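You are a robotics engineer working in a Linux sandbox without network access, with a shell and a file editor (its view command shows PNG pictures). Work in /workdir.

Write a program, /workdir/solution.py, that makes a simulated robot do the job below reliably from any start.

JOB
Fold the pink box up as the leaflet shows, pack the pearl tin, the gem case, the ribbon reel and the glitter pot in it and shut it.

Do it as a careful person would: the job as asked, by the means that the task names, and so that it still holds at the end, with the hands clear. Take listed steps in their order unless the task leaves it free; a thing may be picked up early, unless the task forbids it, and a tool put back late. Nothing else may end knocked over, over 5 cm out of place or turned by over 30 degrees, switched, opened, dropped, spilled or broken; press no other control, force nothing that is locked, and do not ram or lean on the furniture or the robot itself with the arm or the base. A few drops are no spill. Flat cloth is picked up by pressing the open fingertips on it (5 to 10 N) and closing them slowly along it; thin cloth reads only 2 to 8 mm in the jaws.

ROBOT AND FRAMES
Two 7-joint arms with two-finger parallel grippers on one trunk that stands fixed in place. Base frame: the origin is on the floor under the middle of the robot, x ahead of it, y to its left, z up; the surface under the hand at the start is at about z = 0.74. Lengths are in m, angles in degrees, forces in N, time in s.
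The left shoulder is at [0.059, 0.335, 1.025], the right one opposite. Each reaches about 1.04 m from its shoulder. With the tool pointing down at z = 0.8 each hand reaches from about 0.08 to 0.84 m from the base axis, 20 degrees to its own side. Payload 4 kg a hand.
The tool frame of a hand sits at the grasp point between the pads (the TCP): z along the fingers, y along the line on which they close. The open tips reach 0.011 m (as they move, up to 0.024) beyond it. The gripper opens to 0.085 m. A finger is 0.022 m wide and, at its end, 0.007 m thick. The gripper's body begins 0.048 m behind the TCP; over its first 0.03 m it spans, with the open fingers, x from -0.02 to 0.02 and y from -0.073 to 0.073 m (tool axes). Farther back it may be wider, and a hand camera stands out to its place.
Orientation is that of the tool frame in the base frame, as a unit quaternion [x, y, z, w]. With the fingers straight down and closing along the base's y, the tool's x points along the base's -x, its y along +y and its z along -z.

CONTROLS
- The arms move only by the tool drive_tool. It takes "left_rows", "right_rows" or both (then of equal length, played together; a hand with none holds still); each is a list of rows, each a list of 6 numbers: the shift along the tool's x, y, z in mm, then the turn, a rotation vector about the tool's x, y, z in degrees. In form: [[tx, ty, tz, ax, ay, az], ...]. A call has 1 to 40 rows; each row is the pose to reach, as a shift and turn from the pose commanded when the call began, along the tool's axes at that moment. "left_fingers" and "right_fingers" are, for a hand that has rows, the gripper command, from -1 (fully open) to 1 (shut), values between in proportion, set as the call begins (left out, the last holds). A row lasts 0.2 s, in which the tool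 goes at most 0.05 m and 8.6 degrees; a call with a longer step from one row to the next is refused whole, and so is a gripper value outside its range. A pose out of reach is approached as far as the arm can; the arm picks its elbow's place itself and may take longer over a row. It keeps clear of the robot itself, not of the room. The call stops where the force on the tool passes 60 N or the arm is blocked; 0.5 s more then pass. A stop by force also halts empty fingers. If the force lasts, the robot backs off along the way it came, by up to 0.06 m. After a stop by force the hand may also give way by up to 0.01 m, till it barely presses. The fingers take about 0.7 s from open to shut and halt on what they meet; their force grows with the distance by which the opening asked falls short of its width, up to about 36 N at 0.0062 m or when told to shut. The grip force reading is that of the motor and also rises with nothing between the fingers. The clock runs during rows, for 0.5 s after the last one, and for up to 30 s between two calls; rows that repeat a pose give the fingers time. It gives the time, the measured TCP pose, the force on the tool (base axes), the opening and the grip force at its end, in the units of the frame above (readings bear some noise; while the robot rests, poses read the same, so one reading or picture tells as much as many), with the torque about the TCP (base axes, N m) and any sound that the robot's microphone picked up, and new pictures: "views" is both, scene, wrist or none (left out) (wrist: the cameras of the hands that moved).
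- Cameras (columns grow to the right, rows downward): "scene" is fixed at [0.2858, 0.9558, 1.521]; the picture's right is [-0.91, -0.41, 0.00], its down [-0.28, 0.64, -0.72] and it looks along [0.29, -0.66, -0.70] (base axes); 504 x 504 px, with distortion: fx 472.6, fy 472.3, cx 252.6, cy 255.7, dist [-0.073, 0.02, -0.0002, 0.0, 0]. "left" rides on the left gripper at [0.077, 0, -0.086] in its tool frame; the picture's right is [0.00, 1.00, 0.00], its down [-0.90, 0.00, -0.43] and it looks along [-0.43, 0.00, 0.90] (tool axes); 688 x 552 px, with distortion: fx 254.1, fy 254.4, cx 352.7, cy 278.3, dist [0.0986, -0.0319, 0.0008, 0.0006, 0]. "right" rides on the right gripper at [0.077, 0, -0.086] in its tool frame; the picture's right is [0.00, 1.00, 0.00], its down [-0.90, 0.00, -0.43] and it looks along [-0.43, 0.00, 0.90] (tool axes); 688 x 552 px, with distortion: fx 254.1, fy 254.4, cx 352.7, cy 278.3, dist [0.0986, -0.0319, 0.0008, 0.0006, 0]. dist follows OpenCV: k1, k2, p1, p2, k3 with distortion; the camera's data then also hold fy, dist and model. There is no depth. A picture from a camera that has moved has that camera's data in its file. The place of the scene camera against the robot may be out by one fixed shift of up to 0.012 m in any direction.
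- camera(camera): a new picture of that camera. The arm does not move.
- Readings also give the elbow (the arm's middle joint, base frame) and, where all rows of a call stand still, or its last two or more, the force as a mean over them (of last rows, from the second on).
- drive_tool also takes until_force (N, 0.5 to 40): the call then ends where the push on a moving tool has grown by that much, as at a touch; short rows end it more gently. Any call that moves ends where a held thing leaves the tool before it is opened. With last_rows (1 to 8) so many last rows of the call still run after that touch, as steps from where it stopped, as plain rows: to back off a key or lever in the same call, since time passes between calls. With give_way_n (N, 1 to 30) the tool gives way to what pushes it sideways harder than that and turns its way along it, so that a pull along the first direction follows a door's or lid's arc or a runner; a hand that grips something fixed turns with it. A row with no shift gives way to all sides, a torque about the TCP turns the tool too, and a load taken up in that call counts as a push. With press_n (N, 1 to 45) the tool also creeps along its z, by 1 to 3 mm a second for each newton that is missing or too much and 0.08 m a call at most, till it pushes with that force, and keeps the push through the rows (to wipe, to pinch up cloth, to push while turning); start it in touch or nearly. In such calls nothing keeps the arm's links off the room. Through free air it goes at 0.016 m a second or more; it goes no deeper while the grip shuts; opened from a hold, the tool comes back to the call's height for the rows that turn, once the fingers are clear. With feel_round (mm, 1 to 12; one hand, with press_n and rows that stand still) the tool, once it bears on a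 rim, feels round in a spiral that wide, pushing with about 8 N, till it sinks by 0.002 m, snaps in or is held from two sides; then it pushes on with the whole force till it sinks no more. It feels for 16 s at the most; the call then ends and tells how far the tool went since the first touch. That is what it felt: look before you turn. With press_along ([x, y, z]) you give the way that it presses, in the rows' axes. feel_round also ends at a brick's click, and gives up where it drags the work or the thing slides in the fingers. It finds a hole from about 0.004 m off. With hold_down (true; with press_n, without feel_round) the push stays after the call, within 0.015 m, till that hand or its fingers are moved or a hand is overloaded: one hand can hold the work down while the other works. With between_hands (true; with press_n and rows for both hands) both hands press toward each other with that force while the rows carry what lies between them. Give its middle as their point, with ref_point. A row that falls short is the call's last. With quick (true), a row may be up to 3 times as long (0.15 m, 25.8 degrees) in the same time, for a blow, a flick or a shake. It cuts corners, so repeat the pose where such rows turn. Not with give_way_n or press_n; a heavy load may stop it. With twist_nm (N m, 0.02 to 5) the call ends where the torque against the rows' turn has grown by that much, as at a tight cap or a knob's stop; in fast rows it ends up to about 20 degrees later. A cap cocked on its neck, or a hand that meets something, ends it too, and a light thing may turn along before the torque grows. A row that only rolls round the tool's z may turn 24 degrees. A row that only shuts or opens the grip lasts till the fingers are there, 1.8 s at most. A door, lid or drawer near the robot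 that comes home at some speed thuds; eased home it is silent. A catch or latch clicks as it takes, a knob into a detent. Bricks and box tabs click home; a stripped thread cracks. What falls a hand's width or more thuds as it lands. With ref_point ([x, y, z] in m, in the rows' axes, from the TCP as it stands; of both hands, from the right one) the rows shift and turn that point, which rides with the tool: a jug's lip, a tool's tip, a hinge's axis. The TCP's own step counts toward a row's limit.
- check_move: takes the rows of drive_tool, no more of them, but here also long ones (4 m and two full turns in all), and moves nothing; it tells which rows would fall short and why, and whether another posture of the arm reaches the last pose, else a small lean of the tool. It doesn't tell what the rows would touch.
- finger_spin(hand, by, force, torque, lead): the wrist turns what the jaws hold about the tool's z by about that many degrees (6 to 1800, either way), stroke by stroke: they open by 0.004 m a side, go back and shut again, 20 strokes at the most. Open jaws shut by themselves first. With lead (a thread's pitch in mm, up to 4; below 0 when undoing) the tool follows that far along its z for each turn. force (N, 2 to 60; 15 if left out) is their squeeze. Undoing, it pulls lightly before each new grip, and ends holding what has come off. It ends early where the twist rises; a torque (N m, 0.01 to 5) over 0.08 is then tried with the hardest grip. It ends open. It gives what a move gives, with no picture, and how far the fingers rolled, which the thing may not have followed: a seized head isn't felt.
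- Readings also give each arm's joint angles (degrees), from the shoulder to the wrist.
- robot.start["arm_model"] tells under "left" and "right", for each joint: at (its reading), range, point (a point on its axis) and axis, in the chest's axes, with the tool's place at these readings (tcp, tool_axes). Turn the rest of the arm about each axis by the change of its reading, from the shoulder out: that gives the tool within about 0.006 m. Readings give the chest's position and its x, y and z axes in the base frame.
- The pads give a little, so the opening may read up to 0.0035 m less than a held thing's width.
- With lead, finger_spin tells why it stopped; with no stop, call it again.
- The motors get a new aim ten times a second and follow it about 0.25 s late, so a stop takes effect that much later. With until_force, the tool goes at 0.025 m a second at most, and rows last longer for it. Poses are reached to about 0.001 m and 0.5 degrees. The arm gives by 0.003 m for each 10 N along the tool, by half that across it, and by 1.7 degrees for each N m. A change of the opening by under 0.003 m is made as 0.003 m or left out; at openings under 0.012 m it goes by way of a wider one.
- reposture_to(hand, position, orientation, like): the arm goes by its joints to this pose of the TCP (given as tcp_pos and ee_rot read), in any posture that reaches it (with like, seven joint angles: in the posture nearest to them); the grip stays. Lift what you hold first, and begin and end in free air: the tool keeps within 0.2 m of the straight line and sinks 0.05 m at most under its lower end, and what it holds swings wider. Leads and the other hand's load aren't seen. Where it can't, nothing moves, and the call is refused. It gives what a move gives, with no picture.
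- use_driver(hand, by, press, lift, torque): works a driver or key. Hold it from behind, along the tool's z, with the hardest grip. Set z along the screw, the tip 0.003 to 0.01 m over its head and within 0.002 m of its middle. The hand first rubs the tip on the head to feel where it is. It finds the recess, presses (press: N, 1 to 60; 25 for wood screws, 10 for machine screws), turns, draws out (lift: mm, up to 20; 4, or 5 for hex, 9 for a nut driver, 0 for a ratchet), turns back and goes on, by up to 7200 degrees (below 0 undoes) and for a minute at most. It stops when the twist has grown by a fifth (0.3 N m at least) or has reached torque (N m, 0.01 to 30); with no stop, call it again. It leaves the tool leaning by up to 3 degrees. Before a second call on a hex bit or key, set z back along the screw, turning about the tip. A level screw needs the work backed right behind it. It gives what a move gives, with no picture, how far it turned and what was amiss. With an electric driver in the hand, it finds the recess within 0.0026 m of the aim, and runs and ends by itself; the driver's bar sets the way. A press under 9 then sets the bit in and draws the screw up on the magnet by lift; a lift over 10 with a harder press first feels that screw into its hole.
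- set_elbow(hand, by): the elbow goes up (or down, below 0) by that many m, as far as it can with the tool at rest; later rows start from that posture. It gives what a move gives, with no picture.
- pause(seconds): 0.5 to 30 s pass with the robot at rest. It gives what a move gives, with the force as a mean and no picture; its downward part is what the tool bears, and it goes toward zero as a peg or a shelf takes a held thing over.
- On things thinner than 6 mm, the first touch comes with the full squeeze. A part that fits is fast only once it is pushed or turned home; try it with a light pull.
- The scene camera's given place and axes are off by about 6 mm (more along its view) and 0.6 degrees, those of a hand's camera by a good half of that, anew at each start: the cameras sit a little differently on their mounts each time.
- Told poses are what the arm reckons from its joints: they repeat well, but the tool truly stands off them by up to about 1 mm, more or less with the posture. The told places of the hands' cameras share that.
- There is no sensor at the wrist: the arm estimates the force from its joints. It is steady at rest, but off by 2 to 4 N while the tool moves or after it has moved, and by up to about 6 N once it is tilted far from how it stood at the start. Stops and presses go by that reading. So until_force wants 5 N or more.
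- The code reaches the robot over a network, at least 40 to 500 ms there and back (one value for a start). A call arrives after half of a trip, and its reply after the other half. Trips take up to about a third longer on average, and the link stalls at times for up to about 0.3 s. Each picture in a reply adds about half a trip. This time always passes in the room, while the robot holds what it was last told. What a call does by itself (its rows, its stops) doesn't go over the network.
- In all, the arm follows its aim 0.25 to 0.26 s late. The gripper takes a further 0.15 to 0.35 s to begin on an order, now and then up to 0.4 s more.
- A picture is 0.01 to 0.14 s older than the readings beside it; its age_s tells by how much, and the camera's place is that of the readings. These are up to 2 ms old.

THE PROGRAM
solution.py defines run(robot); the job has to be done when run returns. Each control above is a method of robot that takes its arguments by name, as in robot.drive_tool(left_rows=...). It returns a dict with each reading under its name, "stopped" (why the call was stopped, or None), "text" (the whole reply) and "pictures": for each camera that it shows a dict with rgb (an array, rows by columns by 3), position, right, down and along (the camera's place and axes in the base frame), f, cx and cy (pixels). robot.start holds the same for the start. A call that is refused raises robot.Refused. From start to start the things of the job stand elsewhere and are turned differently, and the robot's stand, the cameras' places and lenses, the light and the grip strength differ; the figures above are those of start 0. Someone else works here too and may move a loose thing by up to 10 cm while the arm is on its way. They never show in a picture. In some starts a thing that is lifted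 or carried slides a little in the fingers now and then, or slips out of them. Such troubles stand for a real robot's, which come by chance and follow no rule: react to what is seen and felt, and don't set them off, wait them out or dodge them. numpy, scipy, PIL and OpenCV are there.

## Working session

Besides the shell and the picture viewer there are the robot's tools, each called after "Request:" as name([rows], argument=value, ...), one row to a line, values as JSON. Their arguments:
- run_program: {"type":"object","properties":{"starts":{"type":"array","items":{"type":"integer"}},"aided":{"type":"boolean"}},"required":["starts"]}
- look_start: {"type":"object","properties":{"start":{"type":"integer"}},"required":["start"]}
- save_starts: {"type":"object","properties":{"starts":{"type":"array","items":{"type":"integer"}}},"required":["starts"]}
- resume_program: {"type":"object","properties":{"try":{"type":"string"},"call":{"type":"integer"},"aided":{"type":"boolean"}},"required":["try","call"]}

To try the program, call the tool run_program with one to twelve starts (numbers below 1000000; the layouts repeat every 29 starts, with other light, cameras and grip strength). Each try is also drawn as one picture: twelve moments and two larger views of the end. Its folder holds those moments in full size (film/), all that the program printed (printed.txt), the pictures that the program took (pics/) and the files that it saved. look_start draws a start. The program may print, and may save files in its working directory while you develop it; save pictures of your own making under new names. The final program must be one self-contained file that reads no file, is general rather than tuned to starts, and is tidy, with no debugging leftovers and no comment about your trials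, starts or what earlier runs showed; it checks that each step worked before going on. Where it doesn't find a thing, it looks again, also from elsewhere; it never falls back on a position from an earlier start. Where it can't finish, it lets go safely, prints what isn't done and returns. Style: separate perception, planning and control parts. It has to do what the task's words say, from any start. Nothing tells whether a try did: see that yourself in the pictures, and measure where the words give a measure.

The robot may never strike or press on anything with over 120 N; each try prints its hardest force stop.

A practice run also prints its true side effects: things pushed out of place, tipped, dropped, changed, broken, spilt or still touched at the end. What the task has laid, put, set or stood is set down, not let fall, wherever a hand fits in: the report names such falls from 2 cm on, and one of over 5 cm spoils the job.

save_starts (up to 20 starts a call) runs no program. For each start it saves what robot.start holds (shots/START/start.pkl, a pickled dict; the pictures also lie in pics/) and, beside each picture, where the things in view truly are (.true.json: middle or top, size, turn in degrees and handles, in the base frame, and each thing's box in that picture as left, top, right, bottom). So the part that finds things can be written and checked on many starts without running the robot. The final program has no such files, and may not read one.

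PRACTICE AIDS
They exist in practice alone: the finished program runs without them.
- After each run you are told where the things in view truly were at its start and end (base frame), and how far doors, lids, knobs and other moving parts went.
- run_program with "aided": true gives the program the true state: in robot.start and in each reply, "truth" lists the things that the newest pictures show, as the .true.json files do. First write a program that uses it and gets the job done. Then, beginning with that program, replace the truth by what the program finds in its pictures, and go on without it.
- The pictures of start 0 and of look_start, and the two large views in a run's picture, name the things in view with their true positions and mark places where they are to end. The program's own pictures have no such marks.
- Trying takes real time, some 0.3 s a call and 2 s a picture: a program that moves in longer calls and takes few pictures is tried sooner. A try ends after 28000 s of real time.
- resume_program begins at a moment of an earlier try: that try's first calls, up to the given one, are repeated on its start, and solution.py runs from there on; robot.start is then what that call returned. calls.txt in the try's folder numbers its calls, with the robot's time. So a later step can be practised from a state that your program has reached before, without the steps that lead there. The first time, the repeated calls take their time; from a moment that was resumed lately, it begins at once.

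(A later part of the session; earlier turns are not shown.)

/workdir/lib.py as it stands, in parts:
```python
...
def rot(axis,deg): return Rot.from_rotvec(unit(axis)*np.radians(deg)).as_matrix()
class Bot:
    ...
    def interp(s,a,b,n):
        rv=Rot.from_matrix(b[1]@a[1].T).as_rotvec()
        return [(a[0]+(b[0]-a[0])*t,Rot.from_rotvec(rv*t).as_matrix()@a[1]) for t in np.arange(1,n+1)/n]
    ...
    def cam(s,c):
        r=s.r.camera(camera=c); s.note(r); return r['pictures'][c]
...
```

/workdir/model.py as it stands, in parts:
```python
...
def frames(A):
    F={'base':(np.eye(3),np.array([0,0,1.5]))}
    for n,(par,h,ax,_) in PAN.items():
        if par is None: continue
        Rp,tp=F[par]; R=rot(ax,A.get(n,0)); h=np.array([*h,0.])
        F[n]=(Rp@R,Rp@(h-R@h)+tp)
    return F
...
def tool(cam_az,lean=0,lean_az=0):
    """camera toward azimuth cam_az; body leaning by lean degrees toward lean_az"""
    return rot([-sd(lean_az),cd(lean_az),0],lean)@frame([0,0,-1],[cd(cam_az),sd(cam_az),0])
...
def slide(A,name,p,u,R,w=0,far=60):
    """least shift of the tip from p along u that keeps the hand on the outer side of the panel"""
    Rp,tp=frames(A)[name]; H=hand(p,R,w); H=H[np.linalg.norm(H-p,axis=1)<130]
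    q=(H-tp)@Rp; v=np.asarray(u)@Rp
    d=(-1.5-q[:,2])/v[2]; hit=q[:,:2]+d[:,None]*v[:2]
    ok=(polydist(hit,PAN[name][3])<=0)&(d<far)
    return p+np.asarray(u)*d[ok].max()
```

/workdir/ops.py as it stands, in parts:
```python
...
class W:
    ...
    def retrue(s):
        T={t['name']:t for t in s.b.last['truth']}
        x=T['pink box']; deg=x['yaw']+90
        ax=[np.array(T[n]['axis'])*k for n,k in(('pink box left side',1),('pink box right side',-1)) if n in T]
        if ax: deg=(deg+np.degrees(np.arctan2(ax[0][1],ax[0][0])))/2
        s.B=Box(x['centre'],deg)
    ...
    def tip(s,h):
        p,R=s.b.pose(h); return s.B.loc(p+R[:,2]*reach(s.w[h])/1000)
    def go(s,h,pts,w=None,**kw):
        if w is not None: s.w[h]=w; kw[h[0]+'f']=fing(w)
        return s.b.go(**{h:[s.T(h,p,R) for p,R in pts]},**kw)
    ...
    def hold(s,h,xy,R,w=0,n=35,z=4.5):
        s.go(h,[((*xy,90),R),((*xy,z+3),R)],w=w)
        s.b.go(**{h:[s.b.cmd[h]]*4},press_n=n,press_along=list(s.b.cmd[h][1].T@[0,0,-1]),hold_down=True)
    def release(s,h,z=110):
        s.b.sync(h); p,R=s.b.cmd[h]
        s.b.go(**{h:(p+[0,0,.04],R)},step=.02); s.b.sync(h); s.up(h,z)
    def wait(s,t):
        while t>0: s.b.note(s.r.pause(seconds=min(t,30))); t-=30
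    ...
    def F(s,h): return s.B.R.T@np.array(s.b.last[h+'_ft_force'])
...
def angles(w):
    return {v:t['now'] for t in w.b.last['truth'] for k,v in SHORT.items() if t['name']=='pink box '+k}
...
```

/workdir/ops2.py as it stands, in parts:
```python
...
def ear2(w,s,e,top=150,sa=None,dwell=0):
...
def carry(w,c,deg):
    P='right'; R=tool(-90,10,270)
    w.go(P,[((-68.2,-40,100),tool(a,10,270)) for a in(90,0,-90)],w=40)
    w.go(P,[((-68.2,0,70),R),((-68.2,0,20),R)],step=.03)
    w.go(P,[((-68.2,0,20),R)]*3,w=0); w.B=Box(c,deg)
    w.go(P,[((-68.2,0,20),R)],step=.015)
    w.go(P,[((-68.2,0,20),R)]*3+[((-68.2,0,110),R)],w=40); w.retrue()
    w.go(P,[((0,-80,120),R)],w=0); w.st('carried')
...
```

```bash
cd /workdir && cat > ops3.py <<'E'
from ops2 import *
from model import frames,slide
def lid(w,t,P='right'):
    A=angles(w); L=w.b.last
    print(t,' '.join(f"{k}={A[k]:.0f}" for k in ('BW','LID','FL','LW','RW','LBE','RBE') if k in A),'F',np.round(w.F(P)).astype(int),'tip',np.round(w.tip(P)).astype(int),*[l for l in L['text'].split(chr(10)) if 'hear' in l])
def tophold(w,n=25):
    R=tool(180,15,150)
    w.go('left',[((-20,100,130),tool(90)),((-77,45,110),R)])
    w.hold('left',(-77,45),R,n=n,z=52)
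def lidgrip(w,wa=104,top=55):
    P='right'; Q0=rot([-1,0,0],wa-90); R0=Q0@tool(0,20,0); h=np.array([71.5,0,1.5]); g=np.array([195,-82,1.5])+Q0[:,2]*16
    def at(a,pull=0):
        Q=rot([0,-1,0],a); return h+Q@(g-h+[pull,0,0]),Q@R0
    w.go(P,[(g-R0[:,2]*90,R0),(g,R0)],w=30,step=.03)
    w.go(P,[(g,R0)]*4,w=0); lid(w,'grip'); print(w.b.last['right_grip_width'])
    w.go(P,[at(a,2) for a in range(5,top+1,5)],step=.015); lid(w,'lift')
    w.go(P,[at(a) for a in (45,35,27)],step=.015)
    c,R=at(27); w.go(P,[(c,R)]*3+[(c-R[:,2]*70,R)],w=30,step=.03); lid(w,'free')
def behind(bw,ld,R,r=105,y=-83,into=16):
    A=dict(BW=bw,LID=ld); Rp,tp=frames(A)['LID']
    return slide(A,'LID',Rp@np.array([71.5+r,y,0])+tp+R[:,2]*into,-Rp[:,2],R),R
def under(w,a0):
    R=tool(0,52,270); p,_=behind(a0,0,R)
    w.go('right',[((p[0],-150,150),tool(0,20,270)),(p-R[:,2]*60,R),(p,R)],w=0,step=.03); lid(w,'under')
    return R
def backwall(w):
    R=under(w,15)
    for A in((25,35,45,55),(65,75,85,90)):
        w.go('right',[behind(a,6,R) for a in A],step=.02); lid(w,A[-1])
    w.go('right',[behind(90,12,R)],step=.02); lid(w,'up')
    p,_=behind(35,0,R)
    w.go('right',[behind(a,0,R) for a in (80,65,50,35)]+[(p-R[:,2]*60,R)],step=.02); lid(w,'free')
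def shut(w):
    R=under(w,32); P='right'
    w.go(P,[behind(a,6,R) for a in(45,55,65,75,85,90)]+[behind(90,15,R)],step=.02); lid(w,'up')
    for ld,ln,r,y in((25,45,115,-75),(35,35,125,-60),(42,28,130,-50),(50,20,135,-40),(58,15,140,-35),(66,10,145,-30),(74,5,150,-30),(82,0,150,-30),(90,0,150,-30)):
        R=tool(0,ln,270); w.go(P,[behind(90,ld,R,r,y,8)],step=.008); lid(w,ld)
        if np.linalg.norm(w.F(P))>20: break
    p,R=behind(90,ld,R,r,y,8)
    w.go(P,[(p-[0,0,4],R)]); lid(w,'press')
    w.b.cam('scene')
    w.go(P,[(p+[0,0,30],R),(p+[0,0,150],R)],step=.01); lid(w,'free'); w.release('left',200); lid(w,'free')
E
cat > solution.py <<'E'
import sys; sys.path.insert(0,'/workdir')
from ops3 import *
def run(robot):
    w=W(robot); w.retrue()
    w.go('right',[((200,-100,130),tool(0))])
    tophold(w); lidgrip(w); backwall(w); shut(w); w.b.cam('right'); w.b.cam('scene')
E
sed -n 195,197p runs/043_start9/calls.txt
```

```text
195 496.9 s drive_tool
196 500.1 s drive_tool
197 507.3 s drive_tool
```

Request:
resume_program(try="043_start9", call=195, aided=true)

```text
start 9: the program ran to its end; ended at 563 s after 32 calls; force stops 0; side effects: none; picture: runs/044_start9/film.png
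truly, at the start (base frame, m): pink box middle [0.382, 0.194, 0.741], turned -94.0 degrees; pearl tin middle [0.371, -0.152, 0.754], turned 153.0 degrees; pink box inside top [0.383, 0.194, 0.743], turned -94.0 degrees; gem case middle [0.296, -0.114, 0.754], turned 153.0 degrees; ribbon reel middle [0.409, -0.078, 0.754], turned 153.0 degrees; glitter pot middle [0.335, -0.039, 0.754], turned 153.0 degrees; pink box back wall middle [0.477, 0.187, 0.741], turned to -0.0 degrees (shut 90.0, open 0.0); pink box left back ear middle [0.484, 0.298, 0.741], turned to 0.0 degrees (shut 90.0, open 0.0); pink box lid middle [0.567, 0.181, 0.741], turned to 0.0 degrees (shut 90.0, open 0.0); pink box left lid wing middle [0.577, 0.281, 0.741], turned to 0.0 degrees (shut 90.0, open 0.0); pink box left side middle [0.389, 0.304, 0.741], turned to 0.0 degrees (shut 90.0, open 0.0); pink box right back ear middle [0.469, 0.077, 0.741], turned to 0.0 degrees (shut 90.0, open 0.0); pink box right lid wing middle [0.564, 0.081, 0.741], turned to 0.0 degrees (shut 90.0, open 0.0); pink box lid flap middle [0.653, 0.175, 0.741], turned to 0.0 degrees (shut 90.0, open 0.0); pink box right side middle [0.374, 0.083, 0.741], turned to 0.0 degrees (shut 90.0, open 0.0); supplies tray middle [0.353, -0.096, 0.745], turned 153.0 degrees
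truly, at the end (base frame, m): pink box middle [0.393, 0.15, 0.742], turned -95.0 degrees; pearl tin middle [0.371, -0.152, 0.754], turned 153.0 degrees; pink box inside top [0.395, 0.15, 0.743], turned -95.0 degrees; gem case middle [0.296, -0.114, 0.754], turned 153.0 degrees; ribbon reel middle [0.409, -0.078, 0.754], turned 153.0 degrees; glitter pot middle [0.335, -0.039, 0.754], turned 153.0 degrees; pink box wall top middle [0.325, 0.156, 0.79], turned to 86.8 degrees (shut 90.0, open 0.0); pink box inner wall middle [0.328, 0.156, 0.766], turned to 92.4 degrees (shut 90.0, open 0.0); pink box front wall middle [0.321, 0.157, 0.766], turned to 89.4 degrees (shut 90.0, open 0.0); pink box right side middle [0.385, 0.065, 0.766], turned to 91.4 degrees (shut 90.0, open 0.0); pink box left side middle [0.4, 0.236, 0.766], turned to 91.4 degrees (shut 90.0, open 0.0); pink box right back ear middle [0.452, 0.086, 0.765], turned to 96.8 degrees (shut 90.0, open 0.0); pink box left back ear middle [0.463, 0.203, 0.765], turned to 95.4 degrees (shut 90.0, open 0.0); pink box back wall middle [0.488, 0.142, 0.742], turned to -0.0 degrees (shut 90.0, open 0.0); pink box right lid wing middle [0.575, 0.056, 0.759], turned to 103.5 degrees (shut 90.0, open 0.0); supplies tray middle [0.353, -0.096, 0.745], turned 153.0 degrees
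truly, parts that move: pink box back wall turns from 90 (shut) to 0 (open) degrees: -0 at the start, -0.1 to -0 on the way, -0 at the end; pink box left back ear turns from 90 (shut) to 0 (open) degrees: 0 at the start, 0 to 95.5 on the way, 95.4 at the end; pink box lid turns from 90 (shut) to 0 (open) degrees: 0 at the start, 0 to 0.1 on the way, 0 at the end; pink box left lid wing turns from 90 (shut) to 0 (open) degrees: 0 at the start, 0 to 172 on the way, 103.4 at the end; pink box left side turns from 90 (shut) to 0 (open) degrees: 0 at the start, 0 to 91.5 on the way, 91.4 at the end; pink box right back ear turns from 90 (shut) to 0 (open) degrees: 0 at the start, 0 to 96.9 on the way, 96.8 at the end; pink box right lid wing turns from 90 (shut) to 0 (open) degrees: 0 at the start, 0 to 172 on the way, 103.5 at the end; pink box lid flap turns from 90 (shut) to 0 (open) degrees: 0 at the start, 0 to 103.6 on the way, 103.5 at the end
SHORT ['left hand out of reach, approached as far as the arm can: row 2 (row 2: joint 4, 7 at its end (1 is at the shoulder); short by 0.024 m and 0.0 degrees)']
SHORT ['left hand out of reach, approached as far as the arm can: row 1 (row 1: joint 4, 7 at its end (1 is at the shoulder); short by 0.0 m and 0.0 degrees)']
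SHORT ['right hand out of reach, approached as far as the arm can: row 3 (row 3: the arm is stretched; short by 0.017 m and 6.0 degrees)']
SHORT ['right hand out of reach, approached as far as the arm can: row 1 (row 1: joint 4 at its end (1 is at the shoulder); short by 0.026 m and 3.0 degrees)']
grip LID=0 FL=104 RW=104 LBE=95 RBE=97 F [-1 -3  0] tip [210 -79 108]
0.0
SHORT ['right hand out of reach, approached as far as the arm can: row 2 (row 2: joint 4 at its end (1 is at the shoulder); short by 0.007 m and 1.0 degrees)']
lift LID=0 FL=104 RW=104 LBE=95 RBE=97 F [ 1 -2 -1] tip [205 -80  87]
free LID=0 FL=104 RW=104 LBE=95 RBE=97 F [-1 -1 -1] tip [167 -63 139]
under BW=-0 LID=0 FL=104 RW=104 LBE=95 RBE=97 F [ 0 -3  5] tip [178 -72   4]
55 BW=-0 LID=0 RW=104 LBE=95 RBE=97 F [ 0  0 -1] tip [139 -71  73]
90 BW=-0 LID=0 RW=104 LBE=95 RBE=97 F [-2  1 -2] tip [ 79 -71  97]
up BW=-0 LID=0 RW=104 LBE=95 RBE=97 F [-1  0 -1] tip [ 75 -70  98]
free LID=0 FL=104 RW=104 LBE=95 RBE=97 F [ 1  1 -2] tip [ 168 -118   75]
under BW=-0 LID=0 FL=104 RW=104 LBE=95 RBE=97 F [1 1 0] tip [170 -71  32]
up BW=-0 LID=0 RW=104 LBE=95 RBE=97 F [ 0  1 -1] tip [ 71 -71  99]
25 BW=-0 LID=0 RW=104 LBE=95 RBE=97 F [-2 -1  0] tip [ 57 -69 111]
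35 BW=-0 LID=0 RW=104 LBE=95 RBE=97 F [ 1 -2 -2] tip [ 41 -56 115]
42 BW=-0 LID=0 RW=104 LBE=95 RBE=97 F [-1  0 -1] tip [ 29 -47 113]
50 BW=-0 LID=0 RW=104 LBE=95 RBE=97 F [-2 -2 -2] tip [ 14 -37 109]
58 BW=-0 LID=0 RW=104 LBE=95 RBE=97 F [ 0 -1 -1] tip [  1 -34 103]
66 BW=-0 LID=0 RW=104 LBE=95 RBE=97 F [-1  0 -1] tip [-12 -29  92]
74 BW=-0 LID=0 RW=104 LBE=95 RBE=97 F [-1 -2 -1] tip [-24 -29  81]
82 BW=-0 LID=0 RW=104 LBE=95 RBE=97 F [0 0 0] tip [-28 -30  66]
90 BW=-0 LID=0 LBE=95 RBE=97 F [ 0 -2  0] tip [-31 -31  50]
press BW=-0 LID=0 LBE=95 RBE=97 F [ 1 -1 -1] tip [-30 -31  46]
free BW=-0 LID=0 LW=103 LBE=95 RBE=97 F [ 0 -1 -1] tip [-31 -30 201]
free BW=-0 RW=104 LBE=95 RBE=97 F [1 0 0] tip [-31 -30 200]
```

```bash
cd /workdir && cat >> ops3.py <<'E'
def lid(w,t,P='left'):
    A=angles(w); L=w.b.last
    print(t,' '.join(f"{k}={A[k]:.0f}" for k in ('BW','LID','FL','LW','RW','LBE','RBE') if k in A),'F',np.round(w.F(P)).astype(int),'tip',np.round(w.tip(P)).astype(int),*[l for l in L['text'].split(chr(10)) if 'hear' in l])
def tophold(w,n=25):
    R=tool(180,20,235)
    w.go('right',[((-20,-80,130),tool(-90)),((-50,-80,130),tool(-135)),((-77,-55,110),R)])
    w.hold('right',(-77,-55),R,n=n,z=52)
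def tophold(w,n=25):
    R=tool(180,20,235)
    w.go('right',[((-20,-80,130),tool(-90)),((-50,-80,130),tool(0)),((-70,-70,130),tool(90)),((-77,-55,110),R)])
    w.hold('right',(-77,-55),R,n=n,z=52)
def lidgrip(w,wa=104,top=72):
    P='left'; Q0=rot([1,0,0],wa-90); R0=Q0@tool(0,22,0); h=np.array([71.5,0,1.5]); g=np.array([195,82,1.5])+Q0[:,2]*16
    def at(a,pull=0):
        Q=rot([0,-1,0],a); return h+Q@(g-h+[pull,0,0]),Q@R0
    w.go(P,[(g-R0[:,2]*90,R0),(g,R0)],w=30,step=.03)
    w.go(P,[(g,R0)]*4,w=0); lid(w,'grip'); print(w.b.last['left_grip_width'])
    w.go(P,[at(a,2) for a in range(6,top+1,6)],step=.015); lid(w,'lift')
    w.wait(5)
    w.go(P,[at(a) for a in (60,50,42)],step=.015); lid(w,'back')
    c,R=at(42); w.go(P,[(c,R)]*3+[(c-R[:,2]*70,R)],w=30,step=.03); lid(w,'free'); w.b.cam('scene'); lid(w,'free')
def backwall(w):
    P='left'; R=tool(0); L=181.2
    pt=lambda u,z:((71.5+u+11,0,z),R)
    w.go(P,[pt(L-20,200),pt(L+4,160),pt(L+4,60)],w=0,step=.03)
    arc=lambda a,d,m=1.5:pt(L*cd(a)-d,-m+L*sd(a))
    w.go(P,[arc(a,2,22) for a in range(25,56,5)],step=.015); lid(w,'55')
    w.go(P,[arc(a,3,24) for a in range(60,86,5)]+[arc(90,6,26)],step=.015); w.b.cam('scene'); lid(w,'up')
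def shut(w):
    P='left'; R=tool(0); r=104
    on=lambda a,d=0:((71.5+r*cd(90+a)+1.5*cd(a)+11-1,20,49.5+r*sd(90+a)+1.5*sd(a)-d),R)
    for a in(20,38,45,55,65,75,84,90):
        w.go(P,[on(b) for b in np.linspace(a-(18 if a<45 else 7),a,4)[1:]],step=.012); lid(w,a)
        if np.linalg.norm(w.F(P))>20: break
    w.go(P,[on(a,4)]); lid(w,'press')
    w.b.cam('scene'); lid(w,'press')
    w.go(P,[on(a,-30),on(a,-150)],step=.01); lid(w,'free'); w.release('right',200); lid(w,'free')
E
cat > solution.py <<'E'
import sys; sys.path.insert(0,'/workdir')
from ops3 import *
def run(robot):
    w=W(robot); w.retrue()
    w.go('left',[((200,80,130),tool(0))])
    tophold(w); lidgrip(w); backwall(w); shut(w); w.b.cam('left'); w.b.cam('scene')
E
```

```text
(no output)
```

Request:
resume_program(try="043_start9", call=195, aided=true)

```text
start 9: the program ran to its end; ended at 564 s after 31 calls; force stops 0; side effects: none; picture: runs/045_start9/film.png
truly, at the start (base frame, m): pink box middle [0.382, 0.194, 0.741], turned -94.0 degrees; pearl tin middle [0.371, -0.152, 0.754], turned 153.0 degrees; pink box inside top [0.383, 0.194, 0.743], turned -94.0 degrees; gem case middle [0.296, -0.114, 0.754], turned 153.0 degrees; ribbon reel middle [0.409, -0.078, 0.754], turned 153.0 degrees; glitter pot middle [0.335, -0.039, 0.754], turned 153.0 degrees; pink box back wall middle [0.477, 0.187, 0.741], turned to -0.0 degrees (shut 90.0, open 0.0); pink box left back ear middle [0.484, 0.298, 0.741], turned to 0.0 degrees (shut 90.0, open 0.0); pink box lid middle [0.567, 0.181, 0.741], turned to 0.0 degrees (shut 90.0, open 0.0); pink box left lid wing middle [0.577, 0.281, 0.741], turned to 0.0 degrees (shut 90.0, open 0.0); pink box left side middle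 [0.389, 0.304, 0.741], turned to 0.0 degrees (shut 90.0, open 0.0); pink box right back ear middle [0.469, 0.077, 0.741], turned to 0.0 degrees (shut 90.0, open 0.0); pink box right lid wing middle [0.564, 0.081, 0.741], turned to 0.0 degrees (shut 90.0, open 0.0); pink box lid flap middle [0.653, 0.175, 0.741], turned to 0.0 degrees (shut 90.0, open 0.0); pink box right side middle [0.374, 0.083, 0.741], turned to 0.0 degrees (shut 90.0, open 0.0); supplies tray middle [0.353, -0.096, 0.745], turned 153.0 degrees
truly, at the end (base frame, m): pink box middle [0.394, 0.145, 0.741], turned -97.0 degrees; pearl tin middle [0.371, -0.152, 0.754], turned 153.0 degrees; pink box inside top [0.396, 0.145, 0.743], turned -97.0 degrees; gem case middle [0.296, -0.114, 0.754], turned 153.0 degrees; ribbon reel middle [0.409, -0.078, 0.754], turned 153.0 degrees; glitter pot middle [0.335, -0.039, 0.754], turned 153.0 degrees; pink box lid flap middle [0.457, 0.137, 0.902], turned to 103.3 degrees (shut 90.0, open 0.0); pink box left lid wing middle [0.478, 0.213, 0.844], turned to 103.3 degrees (shut 90.0, open 0.0); pink box lid middle [0.485, 0.134, 0.844], turned to 49.2 degrees (shut 90.0, open 0.0); pink box wall top middle [0.326, 0.154, 0.79], turned to 86.8 degrees (shut 90.0, open 0.0); pink box right lid wing middle [0.458, 0.059, 0.844], turned to 103.3 degrees (shut 90.0, open 0.0); pink box inner wall middle [0.33, 0.154, 0.766], turned to 92.3 degrees (shut 90.0, open 0.0); pink box front wall middle [0.323, 0.155, 0.766], turned to 89.4 degrees (shut 90.0, open 0.0); pink box left side middle [0.405, 0.231, 0.766], turned to 91.3 degrees (shut 90.0, open 0.0); pink box right side middle [0.383, 0.06, 0.766], turned to 91.3 degrees (shut 90.0, open 0.0); pink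 box left back ear middle [0.468, 0.195, 0.765], turned to 91.7 degrees (shut 90.0, open 0.0)
truly, parts that move: pink box back wall turns from 90 (shut) to 0 (open) degrees: -0 at the start, -0.2 to 90.7 on the way, 90.7 at the end; pink box left back ear turns from 90 (shut) to 0 (open) degrees: 0 at the start, 0 to 95.4 on the way, 91.7 at the end; pink box lid turns from 90 (shut) to 0 (open) degrees: 0 at the start, 0 to 92.5 on the way, 49.2 at the end; pink box left lid wing turns from 90 (shut) to 0 (open) degrees: 0 at the start, 0 to 104.4 on the way, 103.3 at the end; pink box left side turns from 90 (shut) to 0 (open) degrees: 0 at the start, 0 to 91.4 on the way, 91.3 at the end; pink box right back ear turns from 90 (shut) to 0 (open) degrees: 0 at the start, 0 to 96.9 on the way, 92 at the end; pink box right lid wing turns from 90 (shut) to 0 (open) degrees: 0 at the start, 0 to 103.5 on the way, 103.3 at the end; pink box lid flap turns from 90 (shut) to 0 (open) degrees: 0 at the start, 0 to 103.5 on the way, 103.3 at the end
grip BW=-0 LID=0 FL=104 LW=104 RW=104 LBE=95 F [-2  1  3] tip [196  78  17]
0.0029
lift BW=69 LID=3 FL=104 LW=104 LBE=95 F [4 4 3] tip [ 96  79 127]
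back BW=40 LID=2 FL=104 LW=104 RW=103 LBE=95 F [0 2 5] tip [155  79  97]
free LID=0 FL=104 LW=104 RW=103 LBE=95 RBE=97 F [-1  0  1] tip [130  62 160]
free LID=0 FL=104 LW=104 RW=103 LBE=95 RBE=97 F [-1  0  1] tip [130  62 160]
55 BW=53 LID=4 FL=104 LW=104 RW=103 RBE=97 F [-1  0  1] tip [185   0 126]
up BW=86 LID=8 FL=104 LW=103 RW=103 RBE=97 F [1 0 2] tip [ 77   0 155]
20 BW=91 LID=18 FL=104 LW=103 RW=103 LBE=95 F [0 1 3] tip [ 48  21 148]
38 BW=91 LID=36 FL=104 LW=103 RW=103 LBE=95 F [1 1 2] tip [ 19  20 132]
45 BW=91 LID=44 FL=104 LW=103 RW=103 LBE=95 F [0 1 1] tip [ 10  20 124]
55 BW=91 LID=54 FL=104 LW=103 RW=103 F [0 2 1] tip [ -3  19 110]
65 BW=91 LID=65 FL=104 LW=103 RW=103 F [0 0 3] tip [-12  19  94]
75 BW=91 LID=75 FL=104 LW=103 RW=103 F [0 2 3] tip [-18  20  77]
84 BW=91 LID=84 FL=103 LW=103 RW=103 F [-2  0  3] tip [-21  20  61]
90 BW=91 LID=90 FL=103 LW=103 RW=103 F [-1  2  2] tip [-22  19  50]
press BW=91 LID=92 FL=103 LW=103 RW=103 F [-1  2  2] tip [-22  19  46]
press BW=91 LID=92 FL=103 LW=103 RW=103 F [-1  2  2] tip [-22  19  46]
free LID=49 FL=103 LW=103 RW=103 RBE=92 F [-2  0  0] tip [-22  20 201]
free LID=49 FL=103 LW=103 RW=103 LBE=92 F [-2 -1  0] tip [-22  20 200]
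```

```bash
cd /workdir && for r in 036 037 038 039 040; do echo == $r; cat runs/${r}_start9/solution.py | tail -n +3; grep -v '^t=' runs/${r}_start9/printed.txt | cut -c1-150 | tail -28; head -3 runs/${r}_start9/calls.txt; wc -l runs/${r}_start9/calls.txt; done
```

```text
== 036
def run(robot):
    w=W(robot); w.retrue()
    f4(w); w.b.cam('right')
rel FW=90 WT=61 IW=119 LS=88 RS=88 LFE=90 RFE=90 F [-1 -2 11] tip [-67   7  34] 9.1
gap 30.133526397695427
press FW=90 WT=80 IW=100 LS=89 RS=89 LFE=90 RFE=90 F [ 0  4 29] tip [-65  60  57] 0.0 heard: click, click
22 FW=90 WT=88 IW=93 LS=89 RS=89 LFE=90 RFE=90 F [ 0 -1  0] tip [-72   4  16] 22.4
[-64.9983  59.7964  56.5272] [ 0.6916  2.1382 28.9   ]
0 FW=90 WT=88 IW=92 LS=89 RS=89 LFE=90 RFE=90 F [3 1 2] tip [-68   4  16] 9.6
[-65.6517  59.5647  56.6277] [-0.558   3.0755 30.1   ]
16 FW=90 WT=89 IW=92 LS=89 RS=89 LFE=90 RFE=90 F [ 3 -2  1] tip [-71   4  16] 16.4
[-65.4153  59.5019  56.6087] [ 0.0617  2.7067 29.3   ]
0 FW=90 WT=89 IW=91 LS=89 RS=89 LFE=90 RFE=90 F [6 3 0] tip [-69   4  16] 9.6
[-65.7465  59.4597  56.5277] [-0.8576  3.0601 29.1   ]
open FW=90 WT=89 IW=91 LS=89 RS=89 LFE=90 RFE=90 F [ 0 -2 -2] tip [-71   5  93] 40.3
free FW=89 WT=89 IW=90 LS=89 RS=89 LFE=90 RFE=90 F [-1  0 -3] tip [-71   5  92] 40.3
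1 5.7 s drive_tool
2 9.4 s drive_tool
3 12.7 s drive_tool
94 runs/036_start9/calls.txt
== 037
def run(robot):
    w=W(robot); w.retrue()
    w.go('left',[((0,120,120),tool(90))])
    carry(w,(.39,.14),-8)
    ear2(w,1,1,165,89); w.retrue(); ear2(w,-1,1,165,89); w.retrue()
    wing(w,1); w.retrue(); wing(w,-1); w.retrue(); flap(w); w.b.cam('left'); w.b.cam('scene')
## carried FW=89 LS=89 RS=89 WT=87 IW=92 RFE=90 LBE=-10 RBE=-9 ([0.389, 0.14], -8.0, 0) F [0 2 0] [-1 -1 -1]
[108. 108.   7.] [34. 58.  7.]
## over FW=89 LS=92 RS=89 WT=87 IW=92 RFE=90 LBE=158 RBE=-9 ([0.389, 0.141], -8.0, 0) F [-1  0  0] [-4 -7 25]
## free FW=89 LS=92 RS=89 WT=87 IW=92 RFE=90 LBE=81 RBE=-9 ([0.389, 0.141], -8.0, 0) F [-1  1  0] [-5 -7 24]
[ 108. -108.    7.] [ 34. -58.   7.]
## over FW=89 LS=92 RS=92 WT=87 IW=92 RFE=90 LBE=81 RBE=160 ([0.389, 0.14], -8.0, 0) F [-2  3 25] [ 0  0 -2]
## free FW=89 LS=92 RS=92 WT=87 IW=92 RFE=90 LBE=81 RBE=82 ([0.389, 0.14], -8.0, 0) F [-3  3 25] [ 0 -1 -1]
edge 1.8 [-1. 14.  2.]
## lift LS=92 RS=92 IW=92 LBE=81 RBE=82 LW=35 ([0.391, 0.142], -8.0, 0) F [ 1 13  4] [-10  -9  33]
## over LS=92 RS=92 IW=92 LBE=81 RBE=82 LW=172 ([0.391, 0.142], -8.0, 0) F [-1  5  5] [-10  -9  34]
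## free LS=92 RS=92 IW=92 LBE=81 RBE=82 LW=89 ([0.391, 0.142], -8.0, 0) F [-3  0  0] [-10  -9  34]
edge -0.1 [ -3. -13.   4.]
## lift LS=92 RS=92 LBE=81 RBE=82 LW=89 RW=27 ([0.392, 0.142], -8.0, 0) F [-11   6  35] [ -2 -13   1]
## over LS=92 RS=92 RFE=90 LBE=81 RBE=82 LW=89 RW=170 ([0.392, 0.142], -8.0, 0) F [-11   6  35] [ 0 -2  3]
## free LS=92 RS=92 IW=92 LBE=81 RBE=82 LW=89 RW=88 ([0.392, 0.142], -8.0, 0) F [-11   5  35] [ 0 -1 -2]
edge 0.6 [13. -0.  0.]
## lift LS=92 RS=92 IW=92 LBE=81 RBE=82 LW=89 RW=88 FL=4 ([0.393, 0.144], -8.0, 0) F [-1  1  1] [-8 -9 34]
## over LS=92 RS=92 IW=92 LBE=81 RBE=82 LW=89 RW=88 FL=4 ([0.393, 0.144], -8.0, 0) F [0 1 3] [-8 -9 34]
## free LS=91 RS=91 IW=92 LBE=81 RBE=82 LW=89 RW=88 FL=4 ([0.394, 0.145], -8.0, 0) F [-1  2  1] [-8 -8 34]
1 5.7 s drive_tool
2 9.4 s drive_tool
3 12.7 s drive_tool
150 runs/037_start9/calls.txt
== 038
def run(robot):
    w=W(robot); w.retrue(); P='left'; L=39.3
    o=np.array([1.,0,0]); h=np.array([252.7,0,0]); R=tool(0)
    pt=lambda u,z:(h+o*(u+11)+[0,0,z],R)
    def show(t):
        a=angles(w); p=w.tip(P); Rr=w.B.R.T@w.b.pose(P)[1]
        print(t,'FL',a.get('FL'),'LID',a.get('LID'),'u %.1f z %.1f'%(p[0]-263.7,p[2]),'edge z %.1f'%(L*sd(a['FL'])),'F',np.round(w.F(P),1),'tilt %.1f'%np.degrees(Rr[0,2]))
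    w.go(P,[pt(L+8,15),pt(L+6,-.6)],step=.03); show('down')
    w.go(P,[pt(L-9,-.6)],step=.005); show('in')
    for z in(1,2.5,4,6,8,11,14):
        w.go(P,[pt(L-9,z)]); show(z)
    w.b.cam('left')
down FL 0.3 LID 0.2 u 46.1 z -0.2 edge z 0.2 F [-1.7 -0.3  4.9] tilt 0.3
in FL 2.6 LID 0.2 u 40.2 z 1.7 edge z 1.8 F [14.3  0.4  0.6] tilt 1.9
1 FL 4.2 LID 0.2 u 40.0 z 2.6 edge z 2.9 F [14.1 -0.4  0.2] tilt 1.6
2.5 FL 6.2 LID 0.2 u 39.7 z 4.2 edge z 4.2 F [13.6 -0.2 -0.1] tilt 1.6
4 FL 8.4 LID 0.2 u 39.3 z 5.6 edge z 5.7 F [13.1  0.5 -0.1] tilt 1.6
6 FL 10.3 LID 0.2 u 39.0 z 7.0 edge z 7.0 F [12.3  1.2 -1.3] tilt 1.6
8 FL 13.0 LID 0.2 u 38.7 z 8.6 edge z 8.8 F [12.3  1.7 -0.2] tilt 1.5
11 FL 16.6 LID 0.2 u 38.3 z 11.2 edge z 11.2 F [11.8  1.6 -0.4] tilt 1.5
14 FL 20.8 LID 0.2 u 37.2 z 14.2 edge z 14.0 F [11.2  0.9  0.7] tilt 1.3
1 5.7 s drive_tool
2 9.4 s drive_tool
3 12.7 s drive_tool
150 runs/038_start9/calls.txt
== 039
def run(robot):
    w=W(robot); w.retrue()
    foldflat3(w,'left',(252.7,0),0,39.3,178,dwell=20); w.release('right'); w.retrue()
    tophold(w); lidlift(w); shut(w); w.b.cam('left'); w.b.cam('scene')
edge 0.8 [12. -1. -0.]
## one LS=92 RS=92 WT=87 LBE=81 RBE=82 LW=89 RW=88 ([0.393, 0.144], -8.0, 0) F [-1  1  4] [-10 -10  34]
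## lift LS=92 RS=92 WT=87 LBE=81 RBE=82 LW=89 RW=88 FL=39 ([0.393, 0.144], -8.0, 0) F [11 -1  5] [-10  -9  34]
## over LS=92 RS=92 WT=87 LBE=81 RBE=82 LW=89 RW=88 FL=172 ([0.393, 0.144], -8.0, 0) F [-1  2  9] [-9 -9 34]
## free LS=91 RS=91 WT=87 LBE=81 RBE=82 LW=89 RW=88 FL=104 ([0.394, 0.145], -8.0, 0) F [-1  0  0] [-8 -8 33]
edge -0.2 [ 7. -0.  5.]
## one FW=90 LS=91 RS=91 WT=87 RBE=82 LW=89 RW=88 FL=104 ([0.392, 0.144], -8.0, 0) F [-3  2  6] [-2 -7 25]
## lift FW=90 LS=90 RS=91 BW=-1 WT=87 RBE=82 LID=10 LW=89 RW=88 FL=103 ([0.392, 0.145], -8.0, 0) F [-1  2  1] [-2 -6 24]
## up FW=90 LS=90 RS=91 BW=-1 WT=87 LBE=81 RBE=82 LID=10 LW=89 RW=88 ([0.392, 0.145], -8.0, 0) F [1 2 1] [-2 -5 24]
20 BW=-1 LID=10 LW=89 LBE=81 RBE=82 F [-2  2  0] tip [ 48  30 146]
40 BW=-1 LID=10 LW=89 LBE=81 RBE=82 F [-1  1  1] tip [ 17  30 128]
55 BW=-1 LID=10 LW=89 LBE=81 RBE=82 F [-1  1  0] tip [ -2  30 108]
65 BW=-1 LID=10 LW=89 LBE=81 RBE=82 F [-2  0  1] tip [-11  30  92]
72 BW=-1 LID=10 LW=89 LBE=81 RBE=82 F [-2  0  1] tip [-16  30  81]
78 BW=-1 LID=10 LW=89 LBE=81 RBE=82 F [-2  1  0] tip [-19  30  70]
84 BW=-1 LID=10 LW=89 LBE=81 RBE=82 F [-1  1  1] tip [-20  30  59]
90 BW=-1 LID=10 LW=89 LBE=81 RBE=82 F [-1  1  1] tip [-21  30  48]
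press BW=-1 LID=10 LW=89 LBE=81 RBE=82 F [-1  1  0] tip [-21  30  45]
free BW=-1 LID=10 LW=89 RW=88 LBE=81 RBE=82 F [-2  1  1] tip [-22  30 199]
free BW=-1 LID=10 LW=89 RW=88 LBE=81 RBE=82 F [-1  1  1] tip [-22  30 199]
1 5.7 s drive_tool
2 9.4 s drive_tool
3 12.7 s drive_tool
173 runs/039_start9/calls.txt
== 040
def run(robot):
    w=W(robot); w.retrue()
    foldflat3(w,'left',(252.7,0),0,39.3,178,dwell=20); w.release('right'); w.retrue()
    w.go('right',[((60,-80,120),tool(-90))]); w.go('left',[((150,110,120),tool(90))])
    ear2(w,1,1,170,90,15); w.retrue(); ear2(w,-1,1,170,90,15); w.retrue()
    w.go('left',[((150,40,130),tool(45)),((270,0,110),tool(0))])
    tophold(w); lidlift(w); shut(w); w.b.cam('left'); w.b.cam('scene')
edge 0.8 [12. -1. -0.]
## one LS=92 RS=92 WT=87 LBE=81 RBE=82 LW=89 RW=88 ([0.393, 0.144], -8.0, 0) F [-1  1  4] [-10 -10  34]
## lift LS=92 RS=92 WT=87 LBE=81 RBE=82 LW=89 RW=88 FL=39 ([0.393, 0.144], -8.0, 0) F [11 -1  5] [-10  -9  34]
## over LS=92 RS=92 WT=87 LBE=81 RBE=82 LW=89 RW=88 FL=172 ([0.393, 0.144], -8.0, 0) F [-1  2  9] [-9 -9 34]
## free LS=91 RS=91 WT=87 LBE=81 RBE=82 LW=89 RW=88 FL=104 ([0.394, 0.145], -8.0, 0) F [-1  0  0] [-8 -8 33]
[108. 108.   7.] [32. 60.  7.]
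## over FW=89 LS=92 RS=91 WT=87 LBE=161 RBE=82 LW=89 ([0.393, 0.144], -8.0, 0) F [-2  0  1] [-4 -7 25]
## free FW=89 LS=92 RS=91 WT=87 LBE=96 RBE=82 LW=89 RW=88 ([0.393, 0.145], -8.0, 0) F [-2  2 -1] [-3 -6 24]
[ 108. -108.    7.] [ 32. -60.   7.]
## over FW=89 LS=92 RS=92 WT=87 LBE=96 RBE=162 RW=88 ([0.393, 0.144], -8.0, 0) F [-4  2 25] [ 1  0 -2]
## free FW=89 LS=92 RS=92 WT=87 LBE=96 RBE=97 LW=89 RW=88 ([0.393, 0.144], -8.0, 0) F [-3  1 24] [-1 -3 -2]
edge -2.0 [8. 2. 2.]
## one FW=90 LS=92 RS=92 WT=87 RBE=97 LW=89 RW=88 FL=104 ([0.392, 0.146], -8.0, 0) F [-2  0  6] [-3 -7 24]
## lift FW=90 LS=91 RS=92 BW=24 WT=87 RBE=97 LID=33 LW=89 RW=88 FL=104 ([0.392, 0.147], -8.0, 1) F [0 0 0] [-5 -7 26]
## up FW=90 LS=91 RS=92 BW=4 WT=87 LBE=96 RBE=97 LID=9 LW=89 RW=88 ([0.392, 0.147], -8.0, 0) F [-1  2  2] [-5 -6 25]
20 BW=4 LID=9 LW=89 RW=88 LBE=96 RBE=97 F [-1  1  1] tip [ 47  29 147]
40 BW=4 LID=9 LW=89 LBE=96 RBE=97 F [0 1 2] tip [ 15  30 130]
55 BW=4 LID=9 LW=89 LBE=96 RBE=97 F [-1  1  2] tip [ -3  30 111]
65 BW=4 LID=9 LW=89 LBE=96 RBE=97 F [0 1 2] tip [-13  29  95]
72 BW=4 LID=9 LW=89 LBE=96 RBE=97 F [-1  1  2] tip [-17  30  84]
78 BW=4 LID=9 LW=89 LBE=96 RBE=97 F [-1  1  3] tip [-20  29  73]
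84 BW=4 LID=9 LW=89 LBE=96 RBE=97 F [-1  0  3] tip [-23  30  62]
90 BW=4 LID=9 LW=89 LBE=96 RBE=97 F [-1  2  2] tip [-24  29  51]
press BW=4 LID=9 LW=89 LBE=96 RBE=97 F [-2  2  1] tip [-24  29  47]
free BW=4 LID=9 LW=89 RW=88 LBE=96 RBE=97 F [-2  0  0] tip [-23  29 202]
free BW=4 LID=9 LW=89 RW=88 LBE=96 RBE=97 F [-2  0  1] tip [-23  29 201]
1 5.7 s drive_tool
2 9.4 s drive_tool
3 12.7 s drive_tool
194 runs/040_start9/calls.txt
```

```bash
cd /workdir && cat >> ops3.py <<'E'
def foldflat4(w,P,hinge,az,L,top=100,r=27):
    o=np.array([cd(az),sd(az),0]); h=np.array([*hinge,0.]); R=tool(az)
    pt=lambda u,z:(h+o*(u+11)+[0,0,z],R)
    w.go(P,[pt(L+8,15),pt(L+6,-2)],step=.03)
    def arc(a):
        d=np.interp(a,[0,20,65],[9,8,3])
        return pt(L*cd(a)-d,-1.5+(L-np.interp(a,[0,20,65],[4,4,3]))*sd(a))
    w.go(P,[pt(L-9,-2)],step=.005); print('edge',round((w.tip(P)-h)@o-11-L,1),np.round(w.F(P)))
    w.go(P,[pt(L-9,z) for z in np.arange(-1,9,1.5)]+[pt(L+5,7),pt(L+5,-2)])
    w.go(P,[pt(L-2,-2),pt(L-9,-2)]+[arc(a) for a in (2,4,7,10,13,16,20,25,30,35,40)],step=.005); w.st('lift')
    over=lambda a:pt(r*cd(a)-2*sd(a),1.5+r*sd(a)+.5*cd(a))
    w.go(P,[arc(a) for a in range(45,66,5)]+[pt(3,r+4),over(top)],step=.01); w.st('over')
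    w.go(P,[pt(12,r+4),pt(32,r+4),pt(32,110)],step=.03); w.st('free')
def wing(w,s,top=97):
    P='left' if s>0 else 'right'; H=OTHER[P]
    w.go(P,[((200,s*145,110),tool(s*90))])
    w.hold(H,(200,-s*25),tool(-s*90,15,-s*90))
    foldflat4(w,P,(200,s*82),s*90,40,top)
    w.release(H)
def flap(w,top=97):
    w.go('left',[((250,60,120),tool(45)),((311,0,110),tool(0))])
    w.hold('right',(145,0),tool(-90,20,215))
    foldflat4(w,'left',(252.7,0),0,39.3,top)
    w.release('right')
def lidgrip(w,top=72):
    P='left'; Q0=rot([1,0,0],-8); R0=Q0@tool(0,22,0); h=np.array([71.5,0,1.5]); g=np.array([195,82,1.5])+Q0[:,2]*16
    def at(a,pull=0):
        Q=rot([0,-1,0],a); return h+Q@(g-h+[pull,0,0]),Q@R0
    o=R0@[0,1,0]; o*=np.sign(o[1])
    w.go(P,[(g-R0[:,2]*90+o*6,R0),(g+o*6,R0)],w=60,step=.03)
    w.go(P,[(g,R0)]*5,w=0); lid(w,'grip'); print(w.b.last['left_grip_width'])
    w.go(P,[at(a,2) for a in range(6,top+1,6)],step=.015); lid(w,'lift')
    w.go(P,[at(a) for a in (60,50,40)],step=.015)
    c,R=at(40); w.go(P,[(c,R)]*4+[(c-R[:,2]*70,R)],w=60,step=.03); lid(w,'free')
def backoff(w):
    P='left'; R=tool(0); L=181.2
    pt=lambda u,z:((71.5+u+11,0,z),R)
    w.go(P,[pt(40,150),pt(100,130),pt(160,110),pt(170,200)],step=.03); lid(w,'off')
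def item(w,name):
    return [t for t in w.b.last['truth'] if t['name']==name][0]
def pack(w,T):
    P='right'
    for name,xy,az,wd in(('gem case',(34,-42),180,40),('pearl tin',(-22,33),135,50),('ribbon reel',(35,33),225,50),('glitter pot',(-24,-33),225,42)):
        t=T[name]; c=w.B.loc(t['centre']); a=az
        if name=='gem case':
            a=t['yaw']-w.B.deg; a=(a-90)%180+90
        R=tool(a); op=wd+16
        w.go(P,[((c[0],c[1],90),R),((c[0],c[1],11),R)],w=op)
        w.w[P]=wd; w.b.go(right=[w.b.cmd[P]]*3,rf=1); print(name,w.b.last['right_grip_width'])
        R2=tool(az if name!='gem case' else 90)
        w.go(P,[((c[0],c[1],90),R),((*xy,90),R2)]); print(w.F(P))
        w.go(P,[((*xy,16),R2)]); w.go(P,[((*xy,9.5),R2)],step=.004)
        w.go(P,[((*xy,9.5),R2)]*3+[((*xy,100),R2)],w=wd+8)
E
cat > solution.py <<'E'
import sys; sys.path.insert(0,'/workdir')
from ops3 import *
def run(robot):
    w=W(robot); w.retrue()
    T={'pearl tin':dict(centre=[0.371,-0.152,0.754]),'gem case':dict(centre=[0.296,-0.114,0.754],yaw=153),'ribbon reel':dict(centre=[0.409,-0.078,0.754]),'glitter pot':dict(centre=[0.335,-0.039,0.754])}
    w.go('left',[((0,120,120),tool(90))])
    carry(w,(.40,.14),-8)
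    ear2(w,1,1,170,89,15); w.retrue(); ear2(w,-1,1,170,89,15); w.retrue()
    wing(w,1); w.retrue(); wing(w,-1); w.retrue(); flap(w); w.retrue()
    w.go('left',[((220,80,130),tool(0))])
    tophold(w); lidgrip(w); backwall(w); w.wait(10); backoff(w); w.release('right'); w.go('left',[((150,180,200),tool(90))]); w.retrue()
    pack(w,T); w.b.cam('right'); w.b.cam('scene')
E
```

```text
(no output)
```

Request:
resume_program(try="036_start9", call=93, aided=true)

```text
start 9: the program ran to its end; ended at 454 s after 104 calls; force stops 0; side effects: ribbon reel was let fall 3 cm into its place; picture: runs/046_start9/film.png
truly, at the start (base frame, m): pink box middle [0.382, 0.194, 0.741], turned -94.0 degrees; pearl tin middle [0.371, -0.152, 0.754], turned 153.0 degrees; pink box inside top [0.383, 0.194, 0.743], turned -94.0 degrees; gem case middle [0.296, -0.114, 0.754], turned 153.0 degrees; ribbon reel middle [0.409, -0.078, 0.754], turned 153.0 degrees; glitter pot middle [0.335, -0.039, 0.754], turned 153.0 degrees; pink box back wall middle [0.477, 0.187, 0.741], turned to -0.0 degrees (shut 90.0, open 0.0); pink box left back ear middle [0.484, 0.298, 0.741], turned to 0.0 degrees (shut 90.0, open 0.0); pink box lid middle [0.567, 0.181, 0.741], turned to 0.0 degrees (shut 90.0, open 0.0); pink box left lid wing middle [0.577, 0.281, 0.741], turned to 0.0 degrees (shut 90.0, open 0.0); pink box left side middle [0.389, 0.304, 0.741], turned to 0.0 degrees (shut 90.0, open 0.0); pink box right back ear middle [0.469, 0.077, 0.741], turned to 0.0 degrees (shut 90.0, open 0.0); pink box right lid wing middle [0.564, 0.081, 0.741], turned to 0.0 degrees (shut 90.0, open 0.0); pink box lid flap middle [0.653, 0.175, 0.741], turned to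 0.0 degrees (shut 90.0, open 0.0); pink box right side middle [0.374, 0.083, 0.741], turned to 0.0 degrees (shut 90.0, open 0.0); supplies tray middle [0.353, -0.096, 0.745], turned 153.0 degrees
truly, at the end (base frame, m): pink box middle [0.403, 0.141, 0.741], turned -96.0 degrees; pearl tin middle [0.388, 0.186, 0.753], turned 154.0 degrees; pink box inside top [0.405, 0.141, 0.743], turned -96.0 degrees; gem case middle [0.439, 0.106, 0.753], turned 84.0 degrees; ribbon reel middle [0.438, 0.183, 0.753], turned 157.0 degrees; glitter pot middle [0.375, 0.113, 0.753], turned 154.0 degrees; pink box wall top middle [0.335, 0.149, 0.79], turned to 86.6 degrees (shut 90.0, open 0.0); pink box inner wall middle [0.339, 0.148, 0.766], turned to 92.5 degrees (shut 90.0, open 0.0); pink box front wall middle [0.332, 0.149, 0.766], turned to 89.4 degrees (shut 90.0, open 0.0); pink box right side middle [0.394, 0.056, 0.766], turned to 91.5 degrees (shut 90.0, open 0.0); pink box right back ear middle [0.465, 0.075, 0.765], turned to 88.5 degrees (shut 90.0, open 0.0); pink box left front ear middle [0.342, 0.205, 0.765], turned to 89.6 degrees (shut 90.0, open 0.0); pink box left side middle [0.413, 0.226, 0.766], turned to 91.6 degrees (shut 90.0, open 0.0); pink box left back ear middle [0.475, 0.193, 0.765], turned to 96.0 degrees (shut 90.0, open 0.0); pink box back wall middle [0.498, 0.131, 0.747], turned to 12.9 degrees (shut 90.0, open 0.0); pink box left lid wing middle [0.575, 0.217, 0.808], turned to 49.6 degrees (shut 90.0, open 0.0)
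truly, parts that move: pink box back wall turns from 90 (shut) to 0 (open) degrees: -0 at the start, -0.2 to 37.3 on the way, 12.9 at the end; pink box left back ear turns from 90 (shut) to 0 (open) degrees: 0 at the start, -10.4 to 161.8 on the way, 96 at the end; pink box lid turns from 90 (shut) to 0 (open) degrees: 0 at the start, -0.1 to 60.7 on the way, 27.9 at the end; pink box left lid wing turns from 90 (shut) to 0 (open) degrees: 0 at the start, 0 to 101 on the way, 49.6 at the end; pink box left side turns from 90 (shut) to 0 (open) degrees: 0 at the start, 0 to 91.8 on the way, 91.6 at the end; pink box right back ear turns from 90 (shut) to 0 (open) degrees: 0 at the start, -8.9 to 163.7 on the way, 88.5 at the end; pink box right lid wing turns from 90 (shut) to 0 (open) degrees: 0 at the start, 0 to 94.9 on the way, 46.7 at the end; pink box lid flap turns from 90 (shut) to 0 (open) degrees: 0 at the start, 0 to 101.5 on the way, 26.7 at the end
-2]
## free FW=89 LS=92 RS=92 WT=87 IW=92 LFE=90 LBE=96 RBE=98 ([0.401, 0.141], -8.0, 0) F [-3  2 24] [ 1 -1  0]
edge 2.9 [-2. 14.  6.]
## lift LS=92 RS=92 IW=92 LBE=96 RBE=98 LW=33 ([0.402, 0.143], -8.0, 0) F [ 0 13  3] [-12  -8  34]
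## over LS=92 RS=92 IW=92 LBE=96 RBE=98 LW=101 ([0.403, 0.143], -8.0, 0) F [-1  4  4] [-11  -8  33]
## free LS=91 RS=92 IW=92 LBE=96 RBE=98 LW=50 ([0.403, 0.143], -8.0, 0) F [0 1 1] [-11  -8  33]
t=296.3 right p=[0.5938 0.0819 0.7815] err=[ -2.3  -1.6 -26. ] aerr=0.6 F=[0.5, -0.9, -2.4] w=0.0 q=[  29   58   -7   65   -8   48 -125]
edge -0.3 [ -2. -12.   6.]
## lift LS=91 RS=92 LBE=96 RBE=98 LW=50 RW=32 ([0.404, 0.143], -8.0, 0) F [-10   6  34] [ -3 -14   0]
## over LS=91 RS=92 IW=92 LBE=96 RBE=98 LW=50 RW=95 ([0.404, 0.143], -8.0, 0) F [-10   6  34] [-2 -7  1]
## free LS=91 RS=92 IW=92 LBE=96 RBE=98 LW=50 RW=47 ([0.404, 0.143], -8.0, 0) F [-10   6  34] [ 0 -2 -1]
t=318.3 left p=[0.6048 0.1459 0.787 ] err=[ -3.1   0.1 -20.6] aerr=0.5 F=[-1.5, 1.2, 0.5] w=0.0 q=[ 15  51   7  80 -26  52 -75]
edge 1.4 [16. -0. -1.]
## lift LS=91 RS=91 IW=92 LBE=96 RBE=98 LW=50 RW=47 FL=45 ([0.406, 0.145], -8.0, 0) F [6 0 3] [-10  -9  34]
## over LS=91 RS=91 IW=92 LBE=96 RBE=98 LW=50 RW=47 FL=102 ([0.406, 0.145], -8.0, 0) F [3 0 1] [-10  -9  34]
## free LS=91 RS=91 IW=92 LBE=96 RBE=98 LW=50 RW=47 FL=50 ([0.406, 0.145], -8.0, 0) F [-1  1  1] [-10  -9  34]
t=343.2 right p=[0.5409 0.1191 0.782 ] err=[ -1.5  -2.1 -24.9] aerr=1.1 F=[0.4, 0.2, 0.6] w=0.0 q=[  50   51    6   82    3   28 -147]
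grip BW=-0 LID=0 FL=50 LW=82 LBE=96 F [-1  2  3] tip [196  83  19]
0.0031
SHORT ['left hand out of reach, approached as far as the arm can: row 12 (row 12: joint 4 at its end (1 is at the shoulder); short by 0.007 m and 3.0 degrees)']
lift LID=6 FL=50 LW=82 LBE=96 F [4 4 3] tip [104  86 126]
free LID=0 FL=50 LW=50 LBE=96 RBE=98 F [0 0 0] tip [134  92 157]
55 LID=59 FL=26 LW=50 RW=47 RBE=98 F [3 4 4] tip [186   0 126]
up LID=60 FL=24 LW=50 RW=47 RBE=98 F [-1  0  2] tip [ 75  -2 154]
off LID=30 FL=27 LBE=96 RBE=98 F [-1  0  0] tip [252  -2 197]
gem case 0.04
[-0.6912 -1.7007 -1.9   ]
t=413.1 right p=[0.4382 0.1048 0.795 ] err=[ 5.8  7.8 23.1] aerr=2.9 F=[-0.2, -0.8, 31.5] w=0.04 q=[ 32  55 -34  78  36  56   8]
pearl tin 0.0491
[-0.644 -0.485 -1.2  ]
ribbon reel 0.0497
[-0.4582 -0.3606 -0.9   ]
t=438.7 right p=[0.4481 0.1737 0.7952] err=[ 5.2  2.4 24.8] aerr=2.4 F=[-2.6, -7.1, 32.5] w=0.0497 q=[ 31  71 -62  60  61  77 134]
glitter pot 0.0416
[ 0.8615 -2.8139 -1.6   ]
```

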